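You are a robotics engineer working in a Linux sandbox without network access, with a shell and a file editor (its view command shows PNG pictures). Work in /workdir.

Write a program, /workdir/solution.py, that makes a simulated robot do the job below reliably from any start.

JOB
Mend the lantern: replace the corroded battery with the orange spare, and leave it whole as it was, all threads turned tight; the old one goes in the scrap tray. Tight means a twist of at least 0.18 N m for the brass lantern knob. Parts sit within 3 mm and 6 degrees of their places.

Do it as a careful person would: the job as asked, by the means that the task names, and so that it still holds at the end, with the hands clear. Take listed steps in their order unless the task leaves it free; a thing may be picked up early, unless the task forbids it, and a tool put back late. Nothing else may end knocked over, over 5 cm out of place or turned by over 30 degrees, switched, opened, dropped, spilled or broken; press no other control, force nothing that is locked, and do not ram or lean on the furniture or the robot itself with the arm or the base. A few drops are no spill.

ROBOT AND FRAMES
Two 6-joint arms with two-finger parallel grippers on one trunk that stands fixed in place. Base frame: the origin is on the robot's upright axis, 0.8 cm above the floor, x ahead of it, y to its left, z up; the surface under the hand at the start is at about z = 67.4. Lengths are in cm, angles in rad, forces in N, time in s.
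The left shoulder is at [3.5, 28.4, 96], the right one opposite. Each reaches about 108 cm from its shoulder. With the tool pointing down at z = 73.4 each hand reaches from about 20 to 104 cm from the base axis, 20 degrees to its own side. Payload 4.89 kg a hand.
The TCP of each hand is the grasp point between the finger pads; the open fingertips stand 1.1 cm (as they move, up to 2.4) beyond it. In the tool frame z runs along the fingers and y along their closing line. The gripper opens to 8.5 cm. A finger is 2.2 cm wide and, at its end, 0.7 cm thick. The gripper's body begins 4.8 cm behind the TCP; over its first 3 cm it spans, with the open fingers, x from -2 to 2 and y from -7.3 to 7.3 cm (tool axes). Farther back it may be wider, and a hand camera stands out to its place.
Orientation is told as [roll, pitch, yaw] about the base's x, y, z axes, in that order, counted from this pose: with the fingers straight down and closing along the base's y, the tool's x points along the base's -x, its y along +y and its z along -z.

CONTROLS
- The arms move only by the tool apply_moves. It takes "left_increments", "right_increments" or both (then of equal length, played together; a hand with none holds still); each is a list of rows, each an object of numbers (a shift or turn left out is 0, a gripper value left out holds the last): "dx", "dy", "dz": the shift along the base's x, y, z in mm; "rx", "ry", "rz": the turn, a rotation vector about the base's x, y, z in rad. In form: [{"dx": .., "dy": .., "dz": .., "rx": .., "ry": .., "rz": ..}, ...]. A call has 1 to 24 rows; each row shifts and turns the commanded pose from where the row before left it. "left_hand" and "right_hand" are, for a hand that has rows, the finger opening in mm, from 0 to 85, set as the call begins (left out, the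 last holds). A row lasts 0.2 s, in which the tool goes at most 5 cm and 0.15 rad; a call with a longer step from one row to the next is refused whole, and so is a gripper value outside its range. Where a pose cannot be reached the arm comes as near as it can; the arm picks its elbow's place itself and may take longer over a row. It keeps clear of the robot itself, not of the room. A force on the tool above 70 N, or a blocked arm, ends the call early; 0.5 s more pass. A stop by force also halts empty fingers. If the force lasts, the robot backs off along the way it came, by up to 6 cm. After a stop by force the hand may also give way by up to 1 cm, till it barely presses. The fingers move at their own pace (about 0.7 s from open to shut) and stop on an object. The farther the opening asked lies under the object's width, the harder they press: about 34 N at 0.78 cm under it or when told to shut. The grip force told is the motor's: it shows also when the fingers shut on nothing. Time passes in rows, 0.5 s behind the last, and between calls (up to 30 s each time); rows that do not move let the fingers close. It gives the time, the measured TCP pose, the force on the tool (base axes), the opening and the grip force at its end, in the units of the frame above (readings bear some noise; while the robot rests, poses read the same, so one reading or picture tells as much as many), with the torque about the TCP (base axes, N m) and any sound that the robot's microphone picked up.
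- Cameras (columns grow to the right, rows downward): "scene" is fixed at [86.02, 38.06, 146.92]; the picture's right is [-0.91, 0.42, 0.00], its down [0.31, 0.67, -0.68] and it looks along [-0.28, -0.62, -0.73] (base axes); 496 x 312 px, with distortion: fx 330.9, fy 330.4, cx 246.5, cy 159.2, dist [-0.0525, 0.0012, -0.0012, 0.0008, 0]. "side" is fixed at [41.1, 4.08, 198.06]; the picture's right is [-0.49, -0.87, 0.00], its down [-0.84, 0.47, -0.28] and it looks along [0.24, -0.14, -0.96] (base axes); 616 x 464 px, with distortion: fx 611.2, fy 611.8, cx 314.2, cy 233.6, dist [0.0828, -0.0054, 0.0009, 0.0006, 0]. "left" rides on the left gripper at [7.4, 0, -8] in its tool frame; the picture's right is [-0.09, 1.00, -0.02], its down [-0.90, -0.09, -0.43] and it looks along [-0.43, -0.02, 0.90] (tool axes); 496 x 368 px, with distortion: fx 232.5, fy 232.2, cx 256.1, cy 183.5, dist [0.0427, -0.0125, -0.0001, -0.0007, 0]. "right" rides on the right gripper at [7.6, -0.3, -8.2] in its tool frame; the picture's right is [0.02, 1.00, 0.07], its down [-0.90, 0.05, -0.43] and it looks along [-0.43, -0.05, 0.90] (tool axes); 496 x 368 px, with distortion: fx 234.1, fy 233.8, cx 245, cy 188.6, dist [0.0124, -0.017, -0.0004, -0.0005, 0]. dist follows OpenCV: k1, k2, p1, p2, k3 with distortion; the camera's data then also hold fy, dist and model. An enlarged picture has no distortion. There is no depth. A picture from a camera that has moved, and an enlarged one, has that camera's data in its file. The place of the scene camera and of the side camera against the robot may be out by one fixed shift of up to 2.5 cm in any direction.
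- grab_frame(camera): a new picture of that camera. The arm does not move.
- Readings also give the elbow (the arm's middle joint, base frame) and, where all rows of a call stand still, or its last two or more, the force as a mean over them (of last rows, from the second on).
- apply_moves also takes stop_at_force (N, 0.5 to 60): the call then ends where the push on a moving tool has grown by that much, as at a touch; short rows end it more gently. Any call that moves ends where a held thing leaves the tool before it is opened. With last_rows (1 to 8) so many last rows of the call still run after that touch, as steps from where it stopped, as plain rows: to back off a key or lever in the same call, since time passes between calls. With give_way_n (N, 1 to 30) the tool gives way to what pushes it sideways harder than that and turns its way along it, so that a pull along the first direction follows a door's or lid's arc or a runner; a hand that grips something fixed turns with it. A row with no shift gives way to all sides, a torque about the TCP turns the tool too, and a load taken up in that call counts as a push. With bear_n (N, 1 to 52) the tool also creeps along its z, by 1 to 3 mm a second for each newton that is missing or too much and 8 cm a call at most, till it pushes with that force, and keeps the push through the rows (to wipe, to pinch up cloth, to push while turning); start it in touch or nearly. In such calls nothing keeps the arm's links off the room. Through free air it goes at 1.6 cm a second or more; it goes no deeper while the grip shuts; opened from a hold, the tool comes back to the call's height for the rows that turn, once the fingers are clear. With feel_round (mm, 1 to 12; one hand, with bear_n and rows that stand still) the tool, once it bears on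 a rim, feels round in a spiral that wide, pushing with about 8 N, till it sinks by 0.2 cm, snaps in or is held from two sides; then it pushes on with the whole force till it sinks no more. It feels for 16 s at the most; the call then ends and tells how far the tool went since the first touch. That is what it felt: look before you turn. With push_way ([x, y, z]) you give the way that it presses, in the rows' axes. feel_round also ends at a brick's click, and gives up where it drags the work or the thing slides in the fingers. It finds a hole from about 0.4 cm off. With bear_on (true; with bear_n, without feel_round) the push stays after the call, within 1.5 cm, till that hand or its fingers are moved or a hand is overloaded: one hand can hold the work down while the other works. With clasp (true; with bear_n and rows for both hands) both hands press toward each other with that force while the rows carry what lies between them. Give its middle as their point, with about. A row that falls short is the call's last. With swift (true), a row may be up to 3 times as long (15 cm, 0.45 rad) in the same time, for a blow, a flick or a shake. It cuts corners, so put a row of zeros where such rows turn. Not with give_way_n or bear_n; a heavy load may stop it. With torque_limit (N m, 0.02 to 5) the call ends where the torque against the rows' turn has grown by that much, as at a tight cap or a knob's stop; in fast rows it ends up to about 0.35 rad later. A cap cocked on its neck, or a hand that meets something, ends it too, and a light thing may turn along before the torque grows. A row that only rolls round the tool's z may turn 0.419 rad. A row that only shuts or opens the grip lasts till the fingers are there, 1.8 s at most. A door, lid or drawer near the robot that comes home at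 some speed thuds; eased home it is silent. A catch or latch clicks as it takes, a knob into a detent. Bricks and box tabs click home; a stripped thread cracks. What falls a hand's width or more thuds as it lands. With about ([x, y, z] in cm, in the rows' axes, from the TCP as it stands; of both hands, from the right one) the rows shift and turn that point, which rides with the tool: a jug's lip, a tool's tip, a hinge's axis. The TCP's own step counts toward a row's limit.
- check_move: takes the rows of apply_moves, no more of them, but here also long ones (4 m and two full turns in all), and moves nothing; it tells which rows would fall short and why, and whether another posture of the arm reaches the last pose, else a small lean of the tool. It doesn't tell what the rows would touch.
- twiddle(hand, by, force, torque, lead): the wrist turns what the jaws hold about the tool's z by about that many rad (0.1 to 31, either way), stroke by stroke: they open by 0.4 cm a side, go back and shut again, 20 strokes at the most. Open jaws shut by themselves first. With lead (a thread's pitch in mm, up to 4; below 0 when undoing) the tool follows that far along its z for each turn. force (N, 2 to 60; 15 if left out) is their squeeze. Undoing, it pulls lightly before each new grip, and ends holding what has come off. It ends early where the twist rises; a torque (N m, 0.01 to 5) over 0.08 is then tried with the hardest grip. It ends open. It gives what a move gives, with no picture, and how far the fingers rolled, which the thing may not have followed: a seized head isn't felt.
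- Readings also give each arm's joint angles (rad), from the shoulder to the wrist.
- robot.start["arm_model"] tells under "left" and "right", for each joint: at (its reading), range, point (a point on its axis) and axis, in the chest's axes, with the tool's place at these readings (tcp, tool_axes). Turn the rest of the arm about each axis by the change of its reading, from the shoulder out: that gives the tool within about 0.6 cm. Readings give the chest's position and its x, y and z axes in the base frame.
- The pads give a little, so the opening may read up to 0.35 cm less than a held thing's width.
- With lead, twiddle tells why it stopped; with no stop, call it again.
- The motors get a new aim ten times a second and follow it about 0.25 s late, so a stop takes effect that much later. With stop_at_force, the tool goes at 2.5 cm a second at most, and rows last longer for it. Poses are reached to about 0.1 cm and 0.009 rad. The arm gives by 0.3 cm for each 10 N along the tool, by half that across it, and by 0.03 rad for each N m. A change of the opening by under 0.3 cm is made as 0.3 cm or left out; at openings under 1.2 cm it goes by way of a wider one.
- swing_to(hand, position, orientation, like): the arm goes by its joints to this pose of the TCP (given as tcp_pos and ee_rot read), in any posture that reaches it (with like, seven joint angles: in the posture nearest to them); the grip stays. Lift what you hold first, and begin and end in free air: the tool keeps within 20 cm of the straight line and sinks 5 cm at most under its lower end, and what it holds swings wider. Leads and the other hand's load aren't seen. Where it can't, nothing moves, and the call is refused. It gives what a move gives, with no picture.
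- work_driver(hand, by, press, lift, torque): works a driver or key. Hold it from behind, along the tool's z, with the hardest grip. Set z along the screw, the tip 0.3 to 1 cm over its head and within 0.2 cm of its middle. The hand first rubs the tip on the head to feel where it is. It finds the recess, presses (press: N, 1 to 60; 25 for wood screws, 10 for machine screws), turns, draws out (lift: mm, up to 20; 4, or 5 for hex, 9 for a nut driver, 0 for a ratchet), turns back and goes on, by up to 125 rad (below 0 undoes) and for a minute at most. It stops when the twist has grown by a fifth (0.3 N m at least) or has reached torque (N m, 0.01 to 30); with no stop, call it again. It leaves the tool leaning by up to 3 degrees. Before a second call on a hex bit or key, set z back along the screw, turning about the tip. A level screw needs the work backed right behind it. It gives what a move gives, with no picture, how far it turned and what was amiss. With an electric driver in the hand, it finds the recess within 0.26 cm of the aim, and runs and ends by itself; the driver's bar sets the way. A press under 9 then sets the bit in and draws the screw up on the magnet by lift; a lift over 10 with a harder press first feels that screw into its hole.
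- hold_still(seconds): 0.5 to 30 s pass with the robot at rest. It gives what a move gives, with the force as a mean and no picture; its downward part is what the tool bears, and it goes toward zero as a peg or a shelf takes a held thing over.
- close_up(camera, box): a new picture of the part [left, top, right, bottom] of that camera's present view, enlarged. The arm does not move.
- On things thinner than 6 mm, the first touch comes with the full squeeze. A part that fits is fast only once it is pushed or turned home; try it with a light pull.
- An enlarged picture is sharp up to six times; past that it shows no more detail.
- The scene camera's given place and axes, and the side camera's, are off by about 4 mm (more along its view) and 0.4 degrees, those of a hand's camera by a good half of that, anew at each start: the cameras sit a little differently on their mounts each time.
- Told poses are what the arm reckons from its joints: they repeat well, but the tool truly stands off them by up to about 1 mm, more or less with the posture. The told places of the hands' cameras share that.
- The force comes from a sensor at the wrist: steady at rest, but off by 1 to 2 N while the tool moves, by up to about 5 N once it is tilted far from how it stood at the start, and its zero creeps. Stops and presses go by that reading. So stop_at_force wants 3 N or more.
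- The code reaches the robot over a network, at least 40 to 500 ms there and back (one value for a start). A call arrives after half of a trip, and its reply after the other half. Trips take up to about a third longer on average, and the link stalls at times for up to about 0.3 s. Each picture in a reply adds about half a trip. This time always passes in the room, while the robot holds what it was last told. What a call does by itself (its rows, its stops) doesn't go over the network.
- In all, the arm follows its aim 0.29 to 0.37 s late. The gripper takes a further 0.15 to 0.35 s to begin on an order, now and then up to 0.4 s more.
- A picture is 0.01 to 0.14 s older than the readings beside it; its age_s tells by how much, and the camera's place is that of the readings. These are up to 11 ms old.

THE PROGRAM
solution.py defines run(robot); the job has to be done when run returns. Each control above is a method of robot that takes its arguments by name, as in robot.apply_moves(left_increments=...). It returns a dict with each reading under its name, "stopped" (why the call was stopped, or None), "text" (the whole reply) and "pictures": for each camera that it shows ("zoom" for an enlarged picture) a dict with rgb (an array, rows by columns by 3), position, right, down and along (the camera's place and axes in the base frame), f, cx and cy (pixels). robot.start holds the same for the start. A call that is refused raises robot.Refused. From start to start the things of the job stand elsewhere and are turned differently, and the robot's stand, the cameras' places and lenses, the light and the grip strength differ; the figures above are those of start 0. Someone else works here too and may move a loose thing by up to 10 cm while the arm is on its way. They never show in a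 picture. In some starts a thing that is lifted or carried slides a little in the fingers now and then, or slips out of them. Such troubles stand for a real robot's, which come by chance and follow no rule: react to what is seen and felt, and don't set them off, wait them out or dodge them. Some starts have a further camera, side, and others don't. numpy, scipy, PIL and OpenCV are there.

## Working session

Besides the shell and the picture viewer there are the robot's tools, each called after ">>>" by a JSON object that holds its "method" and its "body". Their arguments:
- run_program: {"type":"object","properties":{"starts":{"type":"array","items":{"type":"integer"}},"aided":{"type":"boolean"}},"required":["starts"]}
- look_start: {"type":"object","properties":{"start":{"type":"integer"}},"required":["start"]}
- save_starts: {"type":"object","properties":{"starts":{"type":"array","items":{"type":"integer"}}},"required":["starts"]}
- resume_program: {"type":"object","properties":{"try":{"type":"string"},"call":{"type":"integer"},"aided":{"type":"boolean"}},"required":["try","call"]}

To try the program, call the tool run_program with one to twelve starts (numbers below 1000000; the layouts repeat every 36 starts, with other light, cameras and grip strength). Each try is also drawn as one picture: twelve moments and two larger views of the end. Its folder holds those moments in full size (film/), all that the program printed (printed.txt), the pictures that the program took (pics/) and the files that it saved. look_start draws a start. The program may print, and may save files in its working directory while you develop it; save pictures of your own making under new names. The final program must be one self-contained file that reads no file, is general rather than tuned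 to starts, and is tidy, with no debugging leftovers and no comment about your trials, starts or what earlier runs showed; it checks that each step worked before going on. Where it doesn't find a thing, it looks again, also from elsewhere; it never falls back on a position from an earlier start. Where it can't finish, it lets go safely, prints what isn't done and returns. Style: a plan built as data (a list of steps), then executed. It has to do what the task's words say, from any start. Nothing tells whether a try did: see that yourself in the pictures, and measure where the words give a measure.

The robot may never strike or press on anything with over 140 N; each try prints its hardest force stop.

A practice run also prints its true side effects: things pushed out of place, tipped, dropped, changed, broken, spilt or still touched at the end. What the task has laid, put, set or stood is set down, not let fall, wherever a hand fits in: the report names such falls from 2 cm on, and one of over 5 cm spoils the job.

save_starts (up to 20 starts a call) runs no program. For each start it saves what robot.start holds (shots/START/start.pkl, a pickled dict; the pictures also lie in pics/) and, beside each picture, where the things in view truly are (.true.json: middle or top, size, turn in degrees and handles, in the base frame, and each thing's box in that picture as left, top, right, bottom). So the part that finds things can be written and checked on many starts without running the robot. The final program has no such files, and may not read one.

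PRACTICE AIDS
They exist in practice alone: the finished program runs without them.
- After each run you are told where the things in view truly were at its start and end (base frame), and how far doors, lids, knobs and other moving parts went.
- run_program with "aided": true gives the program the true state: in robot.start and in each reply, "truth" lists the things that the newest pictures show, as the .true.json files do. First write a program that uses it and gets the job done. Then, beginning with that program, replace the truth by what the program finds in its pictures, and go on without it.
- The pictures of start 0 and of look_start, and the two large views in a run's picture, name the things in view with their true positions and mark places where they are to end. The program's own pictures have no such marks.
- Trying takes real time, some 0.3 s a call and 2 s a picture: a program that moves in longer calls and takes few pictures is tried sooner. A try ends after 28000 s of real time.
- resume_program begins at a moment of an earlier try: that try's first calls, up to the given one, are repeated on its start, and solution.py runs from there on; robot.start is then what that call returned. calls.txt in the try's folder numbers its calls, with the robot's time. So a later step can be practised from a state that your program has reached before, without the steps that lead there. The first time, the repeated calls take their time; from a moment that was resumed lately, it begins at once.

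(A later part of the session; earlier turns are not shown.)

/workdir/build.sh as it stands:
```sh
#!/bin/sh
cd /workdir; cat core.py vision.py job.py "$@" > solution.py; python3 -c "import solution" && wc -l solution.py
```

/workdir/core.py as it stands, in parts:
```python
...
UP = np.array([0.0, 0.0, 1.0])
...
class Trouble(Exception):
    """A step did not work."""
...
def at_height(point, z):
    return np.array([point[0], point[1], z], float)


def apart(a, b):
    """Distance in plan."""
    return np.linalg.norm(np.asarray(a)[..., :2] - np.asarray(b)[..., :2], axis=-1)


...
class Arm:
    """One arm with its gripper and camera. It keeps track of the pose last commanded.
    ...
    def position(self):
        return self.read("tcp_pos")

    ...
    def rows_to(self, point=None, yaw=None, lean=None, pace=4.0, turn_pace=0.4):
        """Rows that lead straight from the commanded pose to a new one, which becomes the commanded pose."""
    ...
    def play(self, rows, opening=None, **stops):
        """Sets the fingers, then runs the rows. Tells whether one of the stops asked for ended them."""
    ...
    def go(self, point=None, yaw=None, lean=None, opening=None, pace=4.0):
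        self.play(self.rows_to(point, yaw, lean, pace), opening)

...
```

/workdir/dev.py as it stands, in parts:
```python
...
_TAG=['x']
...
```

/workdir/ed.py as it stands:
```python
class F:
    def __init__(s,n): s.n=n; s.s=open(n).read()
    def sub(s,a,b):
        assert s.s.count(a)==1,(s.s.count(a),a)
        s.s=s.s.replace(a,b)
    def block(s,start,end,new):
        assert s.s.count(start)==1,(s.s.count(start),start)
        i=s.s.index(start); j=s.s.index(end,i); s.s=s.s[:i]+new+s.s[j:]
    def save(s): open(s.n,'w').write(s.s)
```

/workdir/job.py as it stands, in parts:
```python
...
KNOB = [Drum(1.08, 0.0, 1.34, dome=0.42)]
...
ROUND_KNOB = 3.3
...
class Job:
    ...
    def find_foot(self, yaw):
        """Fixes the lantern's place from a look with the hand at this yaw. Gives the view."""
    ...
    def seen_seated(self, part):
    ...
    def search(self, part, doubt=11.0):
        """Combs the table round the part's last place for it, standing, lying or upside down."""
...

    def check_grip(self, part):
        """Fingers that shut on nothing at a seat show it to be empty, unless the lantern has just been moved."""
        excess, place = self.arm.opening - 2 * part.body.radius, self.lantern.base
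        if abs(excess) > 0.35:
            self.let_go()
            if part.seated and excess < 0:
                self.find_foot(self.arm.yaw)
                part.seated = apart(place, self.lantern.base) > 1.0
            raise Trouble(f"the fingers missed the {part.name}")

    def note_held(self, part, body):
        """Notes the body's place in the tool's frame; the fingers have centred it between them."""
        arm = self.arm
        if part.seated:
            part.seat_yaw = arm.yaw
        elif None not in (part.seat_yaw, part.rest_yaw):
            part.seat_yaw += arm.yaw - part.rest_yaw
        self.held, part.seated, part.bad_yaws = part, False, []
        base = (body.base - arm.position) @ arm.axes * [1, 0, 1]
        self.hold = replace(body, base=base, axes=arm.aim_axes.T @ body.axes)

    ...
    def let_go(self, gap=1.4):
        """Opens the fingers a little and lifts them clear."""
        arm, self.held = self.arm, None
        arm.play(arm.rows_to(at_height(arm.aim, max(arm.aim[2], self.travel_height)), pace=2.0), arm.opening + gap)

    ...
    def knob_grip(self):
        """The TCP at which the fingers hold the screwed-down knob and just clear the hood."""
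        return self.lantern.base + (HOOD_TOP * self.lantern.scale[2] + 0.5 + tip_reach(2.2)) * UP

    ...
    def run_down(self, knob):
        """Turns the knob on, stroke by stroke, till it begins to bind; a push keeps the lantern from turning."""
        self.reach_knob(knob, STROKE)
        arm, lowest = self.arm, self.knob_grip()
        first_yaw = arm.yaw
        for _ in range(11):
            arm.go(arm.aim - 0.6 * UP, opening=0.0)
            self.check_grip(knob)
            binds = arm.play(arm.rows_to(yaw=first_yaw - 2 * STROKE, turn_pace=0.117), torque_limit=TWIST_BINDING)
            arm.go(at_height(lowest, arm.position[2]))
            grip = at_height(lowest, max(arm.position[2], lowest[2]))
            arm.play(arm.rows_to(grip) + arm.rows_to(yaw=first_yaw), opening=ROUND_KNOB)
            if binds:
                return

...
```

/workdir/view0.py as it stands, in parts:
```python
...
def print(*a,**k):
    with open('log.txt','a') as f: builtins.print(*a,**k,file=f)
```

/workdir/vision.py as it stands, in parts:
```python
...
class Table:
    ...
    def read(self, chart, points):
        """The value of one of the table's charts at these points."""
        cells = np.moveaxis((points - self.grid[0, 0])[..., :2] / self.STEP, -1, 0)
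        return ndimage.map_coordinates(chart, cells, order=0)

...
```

>>> {"method": "resume_program", "body": {"try": "042_start333", "call": 269}}

```text
start 333: the program crashed; ended at 659 s after 0 calls; force stops 0; side effects: the hand isn't clear of gl foot; picture: runs/044_start333/film.png
truly, at the start (base frame, cm): cast lantern foot middle [85.9, -2.2, 78.0], turned -98.0 degrees; clear lantern globe middle [85.9, -2.2, 77.2], turned -98.0 degrees; solar lantern hood middle [85.9, -2.2, 81.1], turned -98.0 degrees; orange spare middle [93.8, 11.1, 76.1], turned 165.0 degrees; brass lantern knob middle [85.9, -2.2, 83.2], turned -61.0 degrees; corroded battery middle [86.1, -1.0, 77.5], turned -98.0 degrees; scrap top [86.6, -30.6, 72.9], turned -101.0 degrees; scrap tray middle [86.6, -30.6, 73.7], turned -101.0 degrees
truly, at the end (base frame, cm): cast lantern foot middle [84.0, -2.8, 78.0], turned -94.0 degrees; clear lantern globe middle [84.0, -2.8, 77.2], turned -94.0 degrees; solar lantern hood middle [84.0, -2.9, 81.1], turned -94.0 degrees; orange spare middle [84.0, -1.6, 77.5], turned 47.0 degrees; brass lantern knob middle [84.0, -2.8, 83.6], turned 48.0 degrees; scrap top [86.7, -30.6, 72.9], turned -101.0 degrees; spare cell holder middle [94.7, 12.5, 73.8], turned -122.0 degrees; blank sheet middle [106.3, -13.9, 72.6], its own corners [[101.1, -2.5, 72.6], [98.0, -23.2, 72.6], [111.4, -25.2, 72.6], [114.5, -4.6, 72.6]], 100% lying open; circuit drawing middle [106.2, -14.4, 72.6], its own corners [[101.4, -2.9, 72.6], [97.6, -23.4, 72.6], [110.9, -25.9, 72.8], [114.7, -5.3, 72.6]], 100% lying open; scrap tray middle [86.7, -30.6, 73.7], turned -101.0 degrees; tachometer button middle [102.9, -27.6, 75.5], slid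 to -0.0 (shut 0.0, open 0.2); optical tachometer middle [103.9, -27.8, 74.0], turned -100.0 degrees; pickup leads middle [117.9, -6.7, 73.4], turned to 0.2 degrees (shut -4.0, open 30.0); copper pickup ring middle [118.1, -3.1, 73.1], turned to 0.1 degrees (shut -20.0, open 20.0); tile-mounted pulse motor middle [118.8, -10.1, 75.5], turned -100.0 degrees; white rotor middle [119.0, -13.5, 75.2], turned -113.0 degrees
truly, parts that move: tachometer button slides from 0 (shut) to 2 (open) mm: -0 at the start, -0 to -0 on the way, -0 at the end; pickup leads turns from -4 (shut) to 30 (open) degrees: 0.2 at the start, 0.2 to 0.2 on the way, 0.2 at the end; copper pickup ring turns from -20 (shut) to 20 (open) degrees: 0.1 at the start, 0.1 to 0.1 on the way, 0.1 at the end; light meter power button slides from 0 (shut) to 2 (open) mm: -0 at the start, -0 to -0 on the way, -0 at the end; tester jaw slides from 8 (shut) to 0 (open) mm: 0 at the start, 0 to 0 on the way, 0 at the end
runpy>", line 88, in _run_code
          ~~~~~~~~~~~~~~^^^^^^^^^^^^^^^
  File "<frozen runpy>", line 294, in run_path
  File "<frozen runpy>", line 98, in _run_module_code
  File "<frozen runpy>", line 88, in _run_code
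  File "solution.py", line 283, in <module>
    AM={"left": {"at": [0.18151, 0.17401, 0.00017, 1.76749, 1.94238, 1.5694, 0.18186], "range": [[-2.96706, 2.96706], [-1.65806, 1.95477], [0.0, 0.0], [0.03491, 2.86234], [-1.15192, 4.76475], [-2.96706, 2.96706], [-3.05433, 3.05433]], "point": [[6.0, 42.0, 0.0], [3.51, 28.43, 0.0], [3.51, 28.43, 0.0], [13.11, 39.98, 41.86], [49.05, 33.39, 27.65], [46.76, 20.9, 27.65], [56.6, 19.08, 17.66]], "axis": [[0.0, 0.0, -1.0], [0.1805, 0.9836, 0.0], [0.0, 0.0, 0.0], [0.1805, 0.9836, 0.0], [-0.1805, -0.9836, 0.0], [0.9836, -0.1805, 0.0008], [-0.0006, 0.0015, 1.0]], "slides": [false, false, false, false, false, false, false], "tcp": [56.61, 19.06, 3.46], "tool_axes": [[-1.0, -0.0004, -0.0006], [-0.0004, 1.0, -0.0015], [0.0006, -0.0015, -1.0]]}, "right": {"at": [-0.26634, 0.02758, 0.0, 1.7572, 1.78442, 1.57045, -0.26686], "range": [[-2.96706, 2.96706], [-1.65806, 1.95477], [0.0, 0.0], [0.03491, 2.86234], [-1.15192, 4.76475], [-2.96706, 2.96706], [-3.05433, 3.05433]], "point": [[6.0, -42.0, 0.0], [9.63, -28.69, 0.0], [9.63, -28.69, 0.0], [7.31, -41.63, 42.48], [44.27, -51.71, 34.16], [47.61, -39.46, 34.16], [57.26, -42.09, 24.16]], "axis": [[0.0, 0.0, 1.0], [0.2631, 0.9648, 0.0], [0.0, 0.0, 0.0], [0.2631, 0.9648, 0.0], [-0.2631, -0.9648, 0.0], [-0.9648, 0.2631, 0.0003], [-0.0002, 0.0004, -1.0]], "slides": [false, false, false, false, false, false, false], "tcp": [57.25, -42.08, 9.95], "tool_axes": [[-1.0, -0.0005, 0.0002], [-0.0005, 1.0, 0.0004], [-0.0002, 0.0004, -1.0]]}}
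                                                                                                                                                                                                                                                                                                                                                                                                                                                                                                                                                                                            ^^^^^
NameError: name 'false' is not defined. Did you mean: 'False'?
```

```bash
cd /workdir && sed -i 's/false/False/g' solution.py && python3 -c "import solution" && echo ok
```

```text
ok
```

>>> {"method": "resume_program", "body": {"try": "042_start333", "call": 269}}

```text
start 333: the program ran to its end; ended at 759 s after 25 calls; force stops 0; side effects: the hand isn't clear of gl foot; picture: runs/045_start333/film.png
truly, at the start (base frame, cm): cast lantern foot middle [85.9, -2.2, 78.0], turned -98.0 degrees; clear lantern globe middle [85.9, -2.2, 77.2], turned -98.0 degrees; solar lantern hood middle [85.9, -2.2, 81.1], turned -98.0 degrees; orange spare middle [93.8, 11.1, 76.1], turned 165.0 degrees; brass lantern knob middle [85.9, -2.2, 83.2], turned -61.0 degrees; corroded battery middle [86.1, -1.0, 77.5], turned -98.0 degrees; scrap top [86.6, -30.6, 72.9], turned -101.0 degrees; scrap tray middle [86.6, -30.6, 73.7], turned -101.0 degrees
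truly, at the end (base frame, cm): cast lantern foot middle [84.0, -2.8, 78.0], turned -100.0 degrees; clear lantern globe middle [84.1, -2.7, 77.2], turned -100.0 degrees; solar lantern hood middle [84.0, -2.8, 81.1], turned -100.0 degrees; orange spare middle [84.3, -1.6, 77.5], turned 42.0 degrees; brass lantern knob middle [84.0, -2.8, 83.2], turned -105.0 degrees; corroded battery middle [86.7, -29.6, 73.6], turned -175.0 degrees; spare cell holder middle [94.7, 12.5, 73.8], turned -122.0 degrees; blank sheet middle [106.3, -13.9, 72.6], its own corners [[101.1, -2.5, 72.6], [98.0, -23.2, 72.6], [111.4, -25.2, 72.6], [114.5, -4.6, 72.6]], 100% lying open; circuit drawing middle [106.2, -14.4, 72.6], its own corners [[101.4, -2.9, 72.6], [97.6, -23.4, 72.6], [110.9, -25.9, 72.8], [114.7, -5.3, 72.6]], 100% lying open; scrap tray middle [86.7, -30.6, 73.7], turned -101.0 degrees; tachometer button middle [102.9, -27.6, 75.5], slid to -0.0 (shut 0.0, open 0.2); optical tachometer middle [103.9, -27.8, 74.0], turned -100.0 degrees; pickup leads middle [117.9, -6.7, 73.4], turned to 0.2 degrees (shut -4.0, open 30.0); copper pickup ring middle [118.1, -3.1, 73.1], turned to 0.1 degrees (shut -20.0, open 20.0); tile-mounted pulse motor middle [118.8, -10.1, 75.5], turned -100.0 degrees; white rotor middle [119.0, -13.5, 75.2], turned -113.0 degrees
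truly, parts that move: tachometer button slides from 0 (shut) to 2 (open) mm: -0 at the start, -0 to -0 on the way, -0 at the end; pickup leads turns from -4 (shut) to 30 (open) degrees: 0.2 at the start, 0.2 to 0.2 on the way, 0.2 at the end; copper pickup ring turns from -20 (shut) to 20 (open) degrees: 0.1 at the start, 0.1 to 0.1 on the way, 0.1 at the end
[84.05, -2.86, 85.65] 3.091
660.5 [84.06, -2.87, 85.67] 3.091 [-1.9, -0.1, 10.9] w 2.16 58.1 0.01 aim [84.05 -2.86 85.05] None
666.3 [84.12, -2.82, 85.63] 0.311 [-0.8, 1.2, 11.3] w 2.16 57.7 0.02 aim [84.05 -2.86 85.05] None
672.0 [84.12, -2.86, 85.59] -2.466 [0.5, 1.1, 11.0] w 2.16 57.2 0.02 aim [84.05 -2.86 85.05] None
673.1 [84.09, -2.84, 85.59] -2.468 [0.5, 0.1, 1.3] w 2.16 57.5 0.02 aim [84.05 -2.86 85.59] None
677.7 [84.02, -2.88, 85.54] 3.091 [-0.2, 0.6, 0.2] w 3.32 0.1 0.0 aim [84.05 -2.86 85.59] None
679.6 [84.02, -2.87, 85.54] 3.089 [-1.7, -0.4, 10.4] w 2.2 58.1 0.0 aim [84.05 -2.86 84.99] None
687.3 [84.09, -2.85, 85.48] 0.309 [-0.3, 1.7, 8.6] w 2.2 57.7 0.03 aim [84.05 -2.86 84.99] None
695.0 [84.12, -2.85, 85.44] -2.475 [-1.5, -0.1, 9.1] w 2.2 57.5 0.01 aim [84.05 -2.86 84.99] None
696.2 [84.01, -2.88, 85.47] -2.475 [-1.0, 0.4, 2.8] w 2.2 58.2 0.0 aim [84.05 -2.86 85.44] None
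700.7 [83.99, -2.88, 85.45] 3.084 [-0.1, 0.4, 1.2] w 3.28 0.1 0.0 aim [84.05 -2.86 85.47] None
702.6 [83.99, -2.87, 85.46] 3.082 [-1.8, 0.1, 11.6] w 2.12 58.1 0.0 aim [84.05 -2.86 84.87] None
709.1 [84.09, -2.85, 85.4] 0.304 [-2.0, 0.0, 11.4] w 2.12 57.8 0.02 aim [84.05 -2.86 84.87] None
714.9 [84.11, -2.87, 85.36] -2.477 [-2.1, 0.1, 9.7] w 2.12 57.8 0.01 aim [84.05 -2.86 84.87] None
716.0 [84.04, -2.84, 85.36] -2.48 [0.0, 0.2, 2.2] w 2.12 57.6 0.0 aim [84.05 -2.86 85.36] None
720.3 [84.0, -2.86, 85.3] 3.082 [0.1, 0.4, 0.6] w 3.32 0.0 0.0 aim [84.05 -2.86 85.36] None
722.2 [84.01, -2.85, 85.32] 3.081 [-1.7, -0.5, 11.2] w 2.2 58.0 0.01 aim [84.05 -2.86 84.76] None
728.4 [84.1, -2.86, 85.29] 0.302 [-2.3, -0.2, 10.5] w 2.2 57.8 0.01 aim [84.05 -2.86 84.76] None
734.1 [84.1, -2.86, 85.25] -2.482 [-1.6, 0.1, 10.2] w 2.2 57.8 0.02 aim [84.05 -2.86 84.76] None
735.2 [84.1, -2.86, 85.25] -2.482 [0.3, 0.3, 1.5] w 2.2 57.9 0.01 aim [84.05 -2.86 85.25] None
739.7 [84.03, -2.89, 85.25] 3.079 [0.4, 0.3, 0.4] w 3.28 0.0 0.0 aim [84.05 -2.86 85.3 ] None
741.5 [84.04, -2.89, 85.26] 3.077 [-1.7, -0.3, 11.3] w 2.16 57.7 0.0 aim [84.05 -2.86 84.7 ] None
747.2 [84.11, -2.93, 85.22] 0.297 [0.8, -0.8, 10.3] w 2.16 57.4 0.02 aim [84.05 -2.86 84.7 ] None
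753.3 [84.04, -2.88, 85.19] -2.485 [-1.9, 0.4, 9.6] w 2.16 57.6 0.02 aim [84.05 -2.86 84.7 ] None
754.5 [84.04, -2.88, 85.19] -2.485 [-0.1, 0.8, 1.0] w 2.16 58.0 0.01 aim [84.05 -2.86 85.19] None
759.0 [84.03, -2.88, 85.26] 3.07 [-0.1, 0.6, 0.5] w 3.35 0.1 0.01 aim [84.05 -2.86 85.3 ] None
```

```bash
cd /workdir; python3 - <<'EOF'
import glob,re
pos=[];neg=[]
for f in sorted(glob.glob('runs/0[1-4]*/log.txt')):
    L=open(f).read().split('\n')
    for i,l in enumerate(L):
        m=re.search(r'< sight_knob = \(([\d.-]+),([\d.-]+)\)',l)
        if m:
            v=float(m.group(1))
            (pos if v>0.38 else neg).append((v,float(m.group(2)),f.split('/')[1],i))
import numpy as np
print(len(pos),np.percentile([p[0] for p in pos],[0,1,5,50,100]))
print(neg)
EOF
```

```text
636 [0.39   0.4035 0.44   0.51   0.59  ]
[(0.15, 0.99, '015_start8', 76), (0.36, 0.0, '021_start42', 393), (0.32, 0.06, '027_start180', 66), (0.38, 0.09, '029_start217', 66), (0.1, 0.75, '030_start219', 119), (0.11, 0.66, '040_start129', 186)]
```

```bash
cd /workdir && cp job.py job_v7.py && python3 - <<'EOF'
from ed import F
f=F('job.py')
f.sub('''            grip = at_height(lowest, max(arm.position[2], lowest[2]))
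            arm.play(arm.rows_to(grip) + arm.rows_to(yaw=first_yaw), opening=ROUND_KNOB)
''','''            arm.play(arm.rows_to(grip) + arm.rows_to(yaw=first_yaw), opening=ROUND_KNOB)
''')
f.sub('''        arm, lowest = self.arm, self.knob_grip()
''','''        arm, grip = self.arm, self.knob_grip()
''')
f.sub('''            arm.go(at_height(lowest, arm.position[2]))
''','''            arm.go(at_height(grip, arm.position[2]))
''')
f.block('''    def check_grip(self, part):''','''    def note_held(''','''    def check_grip(self, part):
        excess = self.arm.opening - 2 * part.body.radius
        if abs(excess) > 0.35:
            self.let_go()
            if part.seated and excess < 0:
                part.seated = self.seated_after_miss(part)
            raise Trouble(f"the fingers missed the {part.name}")

    def seated_after_miss(self, part):
        """A miss shows the part's seat to be empty, unless the knob is seen there or the lantern has been moved."""
        if part.drums == KNOB:
            return self.seen_seated(part)
        place = self.lantern.base
        self.find_foot(self.arm.yaw)
        return apart(place, self.lantern.base) > 1.0

''')
f.save()
EOF
grep -n "lowest" job.py; diff job_v7.py job.py; ./build.sh dev.py
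```

```text
488,489c488
<         """Fingers that shut on nothing at a seat show it to be empty, unless the lantern has just been moved."""
<         excess, place = self.arm.opening - 2 * part.body.radius, self.lantern.base
---
>         excess = self.arm.opening - 2 * part.body.radius
493,494c492
<                 self.find_foot(self.arm.yaw)
<                 part.seated = apart(place, self.lantern.base) > 1.0
---
>                 part.seated = self.seated_after_miss(part)
496a495,502
>     def seated_after_miss(self, part):
>         """A miss shows the part's seat to be empty, unless the knob is seen there or the lantern has been moved."""
>         if part.drums == KNOB:
>             return self.seen_seated(part)
>         place = self.lantern.base
>         self.find_foot(self.arm.yaw)
>         return apart(place, self.lantern.base) > 1.0
> 
799c805
<         arm, lowest = self.arm, self.knob_grip()
---
>         arm, grip = self.arm, self.knob_grip()
805,806c811
<             arm.go(at_height(lowest, arm.position[2]))
<             grip = at_height(lowest, max(arm.position[2], lowest[2]))
---
>             arm.go(at_height(grip, arm.position[2]))
1652 solution.py
```

```bash
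cd /workdir && cat > inj6.py <<'EOF'

# dev only: makes the fingers miss the knob once while it is run down
_N=[0]; _go=Arm.go
def _go2(self,point=None,yaw=None,lean=None,opening=None,pace=4.0):
    if opening==0.0 and _TAG[-1].startswith('run_down'):
        _N[0]+=1
        if _N[0]==3:
            _go(self,self.aim+1.1*UP); point=point+1.1*UP
    return _go(self,point,yaw,lean,opening,pace)
Arm.go=_go2
EOF
./build.sh dev.py inj6.py
```

```text
1662 solution.py
```

>>> {"method": "run_program", "body": {"starts": [333,183,14,10], "aided": true}}

```text
start 333: the program ran to its end; ended at 848 s after 335 calls; force stops 0; side effects: none; picture: runs/046_start333/film.png
truly, at the start (base frame, cm): cast lantern foot middle [85.9, -2.2, 78.0], turned -98.0 degrees; clear lantern globe middle [85.9, -2.2, 77.2], turned -98.0 degrees; solar lantern hood middle [85.9, -2.2, 81.1], turned -98.0 degrees; orange spare middle [93.8, 11.1, 76.1], turned 165.0 degrees; brass lantern knob middle [85.9, -2.2, 83.2], turned -61.0 degrees; corroded battery middle [86.1, -1.0, 77.5], turned -98.0 degrees; scrap top [86.6, -30.6, 72.9], turned -101.0 degrees; scrap tray middle [86.6, -30.6, 73.7], turned -101.0 degrees
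truly, at the end (base frame, cm): cast lantern foot middle [83.9, -3.1, 78.0], turned -105.0 degrees; clear lantern globe middle [83.9, -3.2, 77.2], turned -106.0 degrees; solar lantern hood middle [83.9, -3.2, 81.0], turned -106.0 degrees; orange spare middle [84.2, -2.0, 77.5], turned 28.0 degrees; brass lantern knob middle [83.9, -3.1, 83.0], turned 62.0 degrees; corroded battery middle [86.7, -29.8, 73.6], turned -175.0 degrees; scrap top [86.6, -30.6, 72.9], turned -101.0 degrees
truly, parts that move: tachometer button slides from 0 (shut) to 2 (open) mm: -0 at the start, -0 to -0 on the way, -0 at the end; pickup leads turns from -4 (shut) to 30 (open) degrees: 0.2 at the start, 0.2 to 0.2 on the way, 0.2 at the end; copper pickup ring turns from -20 (shut) to 20 (open) degrees: 0.1 at the start, 0.1 to 0.1 on the way, 0.1 at the end; light meter power button slides from 0 (shut) to 2 (open) mm: -0 at the start, -0 to -0 on the way, -0 at the end; tester jaw slides from 8 (shut) to 0 (open) mm: 0 at the start, 0 to 0 on the way, 0 at the end
The knob is tightened to 0.35 N m.
The lantern is mended.

start 183: the program ran to its end; ended at 668 s after 291 calls; force stops 0; side effects: none; picture: runs/046_start183/film.png
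truly, at the start (base frame, cm): cast lantern foot middle [79.9, 34.5, 72.9], turned -77.0 degrees; clear lantern globe middle [79.9, 34.5, 72.3], turned -77.0 degrees; solar lantern hood middle [79.9, 34.5, 75.8], turned -77.0 degrees; orange spare middle [78.5, 49.1, 71.2], turned -29.0 degrees; brass lantern knob middle [79.9, 34.5, 77.7], turned -77.0 degrees; corroded battery middle [79.6, 35.7, 72.5], turned -77.0 degrees; scrap top [91.6, 6.6, 68.2], turned -68.0 degrees; spare cell holder middle [76.7, 51.5, 69.0], turned -95.0 degrees
truly, at the end (base frame, cm): cast lantern foot middle [80.1, 34.3, 72.9], turned -71.0 degrees; clear lantern globe middle [80.2, 34.3, 72.3], turned -73.0 degrees; solar lantern hood middle [80.1, 34.3, 75.8], turned -73.0 degrees; orange spare middle [79.7, 35.4, 72.5], turned -116.0 degrees; brass lantern knob middle [80.1, 34.3, 77.7], turned -67.0 degrees; corroded battery middle [91.5, 6.2, 68.9], turned 5.0 degrees; scrap top [91.6, 6.6, 68.2], turned -68.0 degrees; spare cell holder middle [76.7, 51.5, 69.0], turned -95.0 degrees
truly, parts that move: copper pickup ring turns from -20 (shut) to 20 (open) degrees: -0 at the start, -0 to -0 on the way, -0 at the end; pickup leads turns from -4 (shut) to 30 (open) degrees: 0 at the start, 0 to 0 on the way, 0 at the end; tachometer button slides from 0 (shut) to 2 (open) mm: -0 at the start, -0 to -0 on the way, -0 at the end; tester jaw slides from 8 (shut) to 0 (open) mm: 0 at the start, 0 to 0 on the way, 0 at the end
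Trouble: the fingers missed the knob
The knob is tightened to 0.39 N m.
The lantern is mended.

start 14: the program ran to its end; ended at 794 s after 321 calls; force stops 0; side effects: none; picture: runs/046_start14/film.png
truly, at the start (base frame, cm): cast lantern foot middle [92.4, -17.9, 75.0], turned -86.0 degrees; clear lantern globe middle [92.4, -17.9, 74.2], turned -86.0 degrees; solar lantern hood middle [92.4, -17.9, 78.0], turned -86.0 degrees; orange spare middle [97.7, 11.0, 73.1], turned -43.0 degrees; brass lantern knob middle [92.4, -17.9, 79.9], turned -86.0 degrees; scrap top [86.7, -35.3, 70.0], turned -95.0 degrees; scrap tray middle [86.7, -35.3, 70.8], turned -95.0 degrees
truly, at the end (base frame, cm): cast lantern foot middle [90.5, -18.3, 75.0], turned -86.0 degrees; clear lantern globe middle [90.4, -18.4, 74.2], turned -86.0 degrees; solar lantern hood middle [90.4, -18.3, 78.0], turned -86.0 degrees; orange spare middle [90.3, -17.1, 74.5], turned -153.0 degrees; brass lantern knob middle [90.5, -18.3, 79.9], turned 139.0 degrees; corroded battery middle [87.0, -35.6, 70.7], turned 62.0 degrees; scrap top [86.7, -35.3, 70.0], turned -95.0 degrees
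truly, parts that move: tachometer button slides from 0 (shut) to 2 (open) mm: -0 at the start, -0 to -0 on the way, -0 at the end; pickup leads turns from -4 (shut) to 30 (open) degrees: -0.7 at the start, -0.7 to -0.7 on the way, -0.7 at the end; copper pickup ring turns from -20 (shut) to 20 (open) degrees: -1.3 at the start, -1.3 to -1.3 on the way, -1.3 at the end; light meter power button slides from 0 (shut) to 2 (open) mm: -0 at the start, -0 to -0 on the way, -0 at the end; flashlight button slides from 0 (shut) to 2 (open) mm: -0 at the start, -0 to -0 on the way, -0 at the end; tester jaw slides from 9 (shut) to 0 (open) mm: 0 at the start, 0 to 0 on the way, 0 at the end
Trouble: the fingers missed the knob
The knob is tightened to 0.38 N m.
The lantern is mended.

start 10: the program ran to its end; ended at 849 s after 320 calls; force stops 0; side effects: none; picture: runs/046_start10/film.png
truly, at the start (base frame, cm): cast lantern foot middle [81.1, 29.9, 72.6], turned -135.0 degrees; clear lantern globe middle [81.1, 29.9, 71.9], turned -135.0 degrees; solar lantern hood middle [81.1, 29.9, 75.4], turned -135.0 degrees; orange spare middle [80.4, 42.8, 70.8], turned -113.0 degrees; brass lantern knob middle [81.1, 29.9, 77.4], turned -19.0 degrees; corroded battery middle [81.9, 30.7, 72.2], turned -135.0 degrees; scrap top [88.3, 4.9, 67.9], turned -114.0 degrees; spare cell holder middle [79.5, 44.1, 68.7], turned -111.0 degrees
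truly, at the end (base frame, cm): cast lantern foot middle [81.2, 29.9, 72.6], turned -136.0 degrees; clear lantern globe middle [81.3, 29.9, 71.9], turned -136.0 degrees; solar lantern hood middle [81.2, 29.9, 75.4], turned -137.0 degrees; orange spare middle [82.0, 30.7, 72.2], turned 101.0 degrees; brass lantern knob middle [81.2, 29.9, 77.3], turned -11.0 degrees; corroded battery middle [88.5, 4.2, 68.5], turned 19.0 degrees; scrap top [88.4, 4.8, 67.9], turned -114.0 degrees; spare cell holder middle [79.5, 44.1, 68.7], turned -111.0 degrees
truly, parts that move: light meter power button slides from 0 (shut) to 2 (open) mm: -0 at the start, -0 to -0 on the way, -0 at the end; copper pickup ring turns from -20 (shut) to 20 (open) degrees: -2.6 at the start, -2.6 to -2.6 on the way, -2.6 at the end; tachometer button slides from 0 (shut) to 2 (open) mm: -0 at the start, -0 to -0 on the way, -0 at the end; flashlight button slides from 0 (shut) to 2 (open) mm: -0 at the start, -0 to -0 on the way, -0 at the end; tester jaw slides from 8 (shut) to 0 (open) mm: 0 at the start, 0 to 0 on the way, 0 at the end
Trouble: the fingers missed the knob
The knob is tightened to 0.31 N m.
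The lantern is mended.
```

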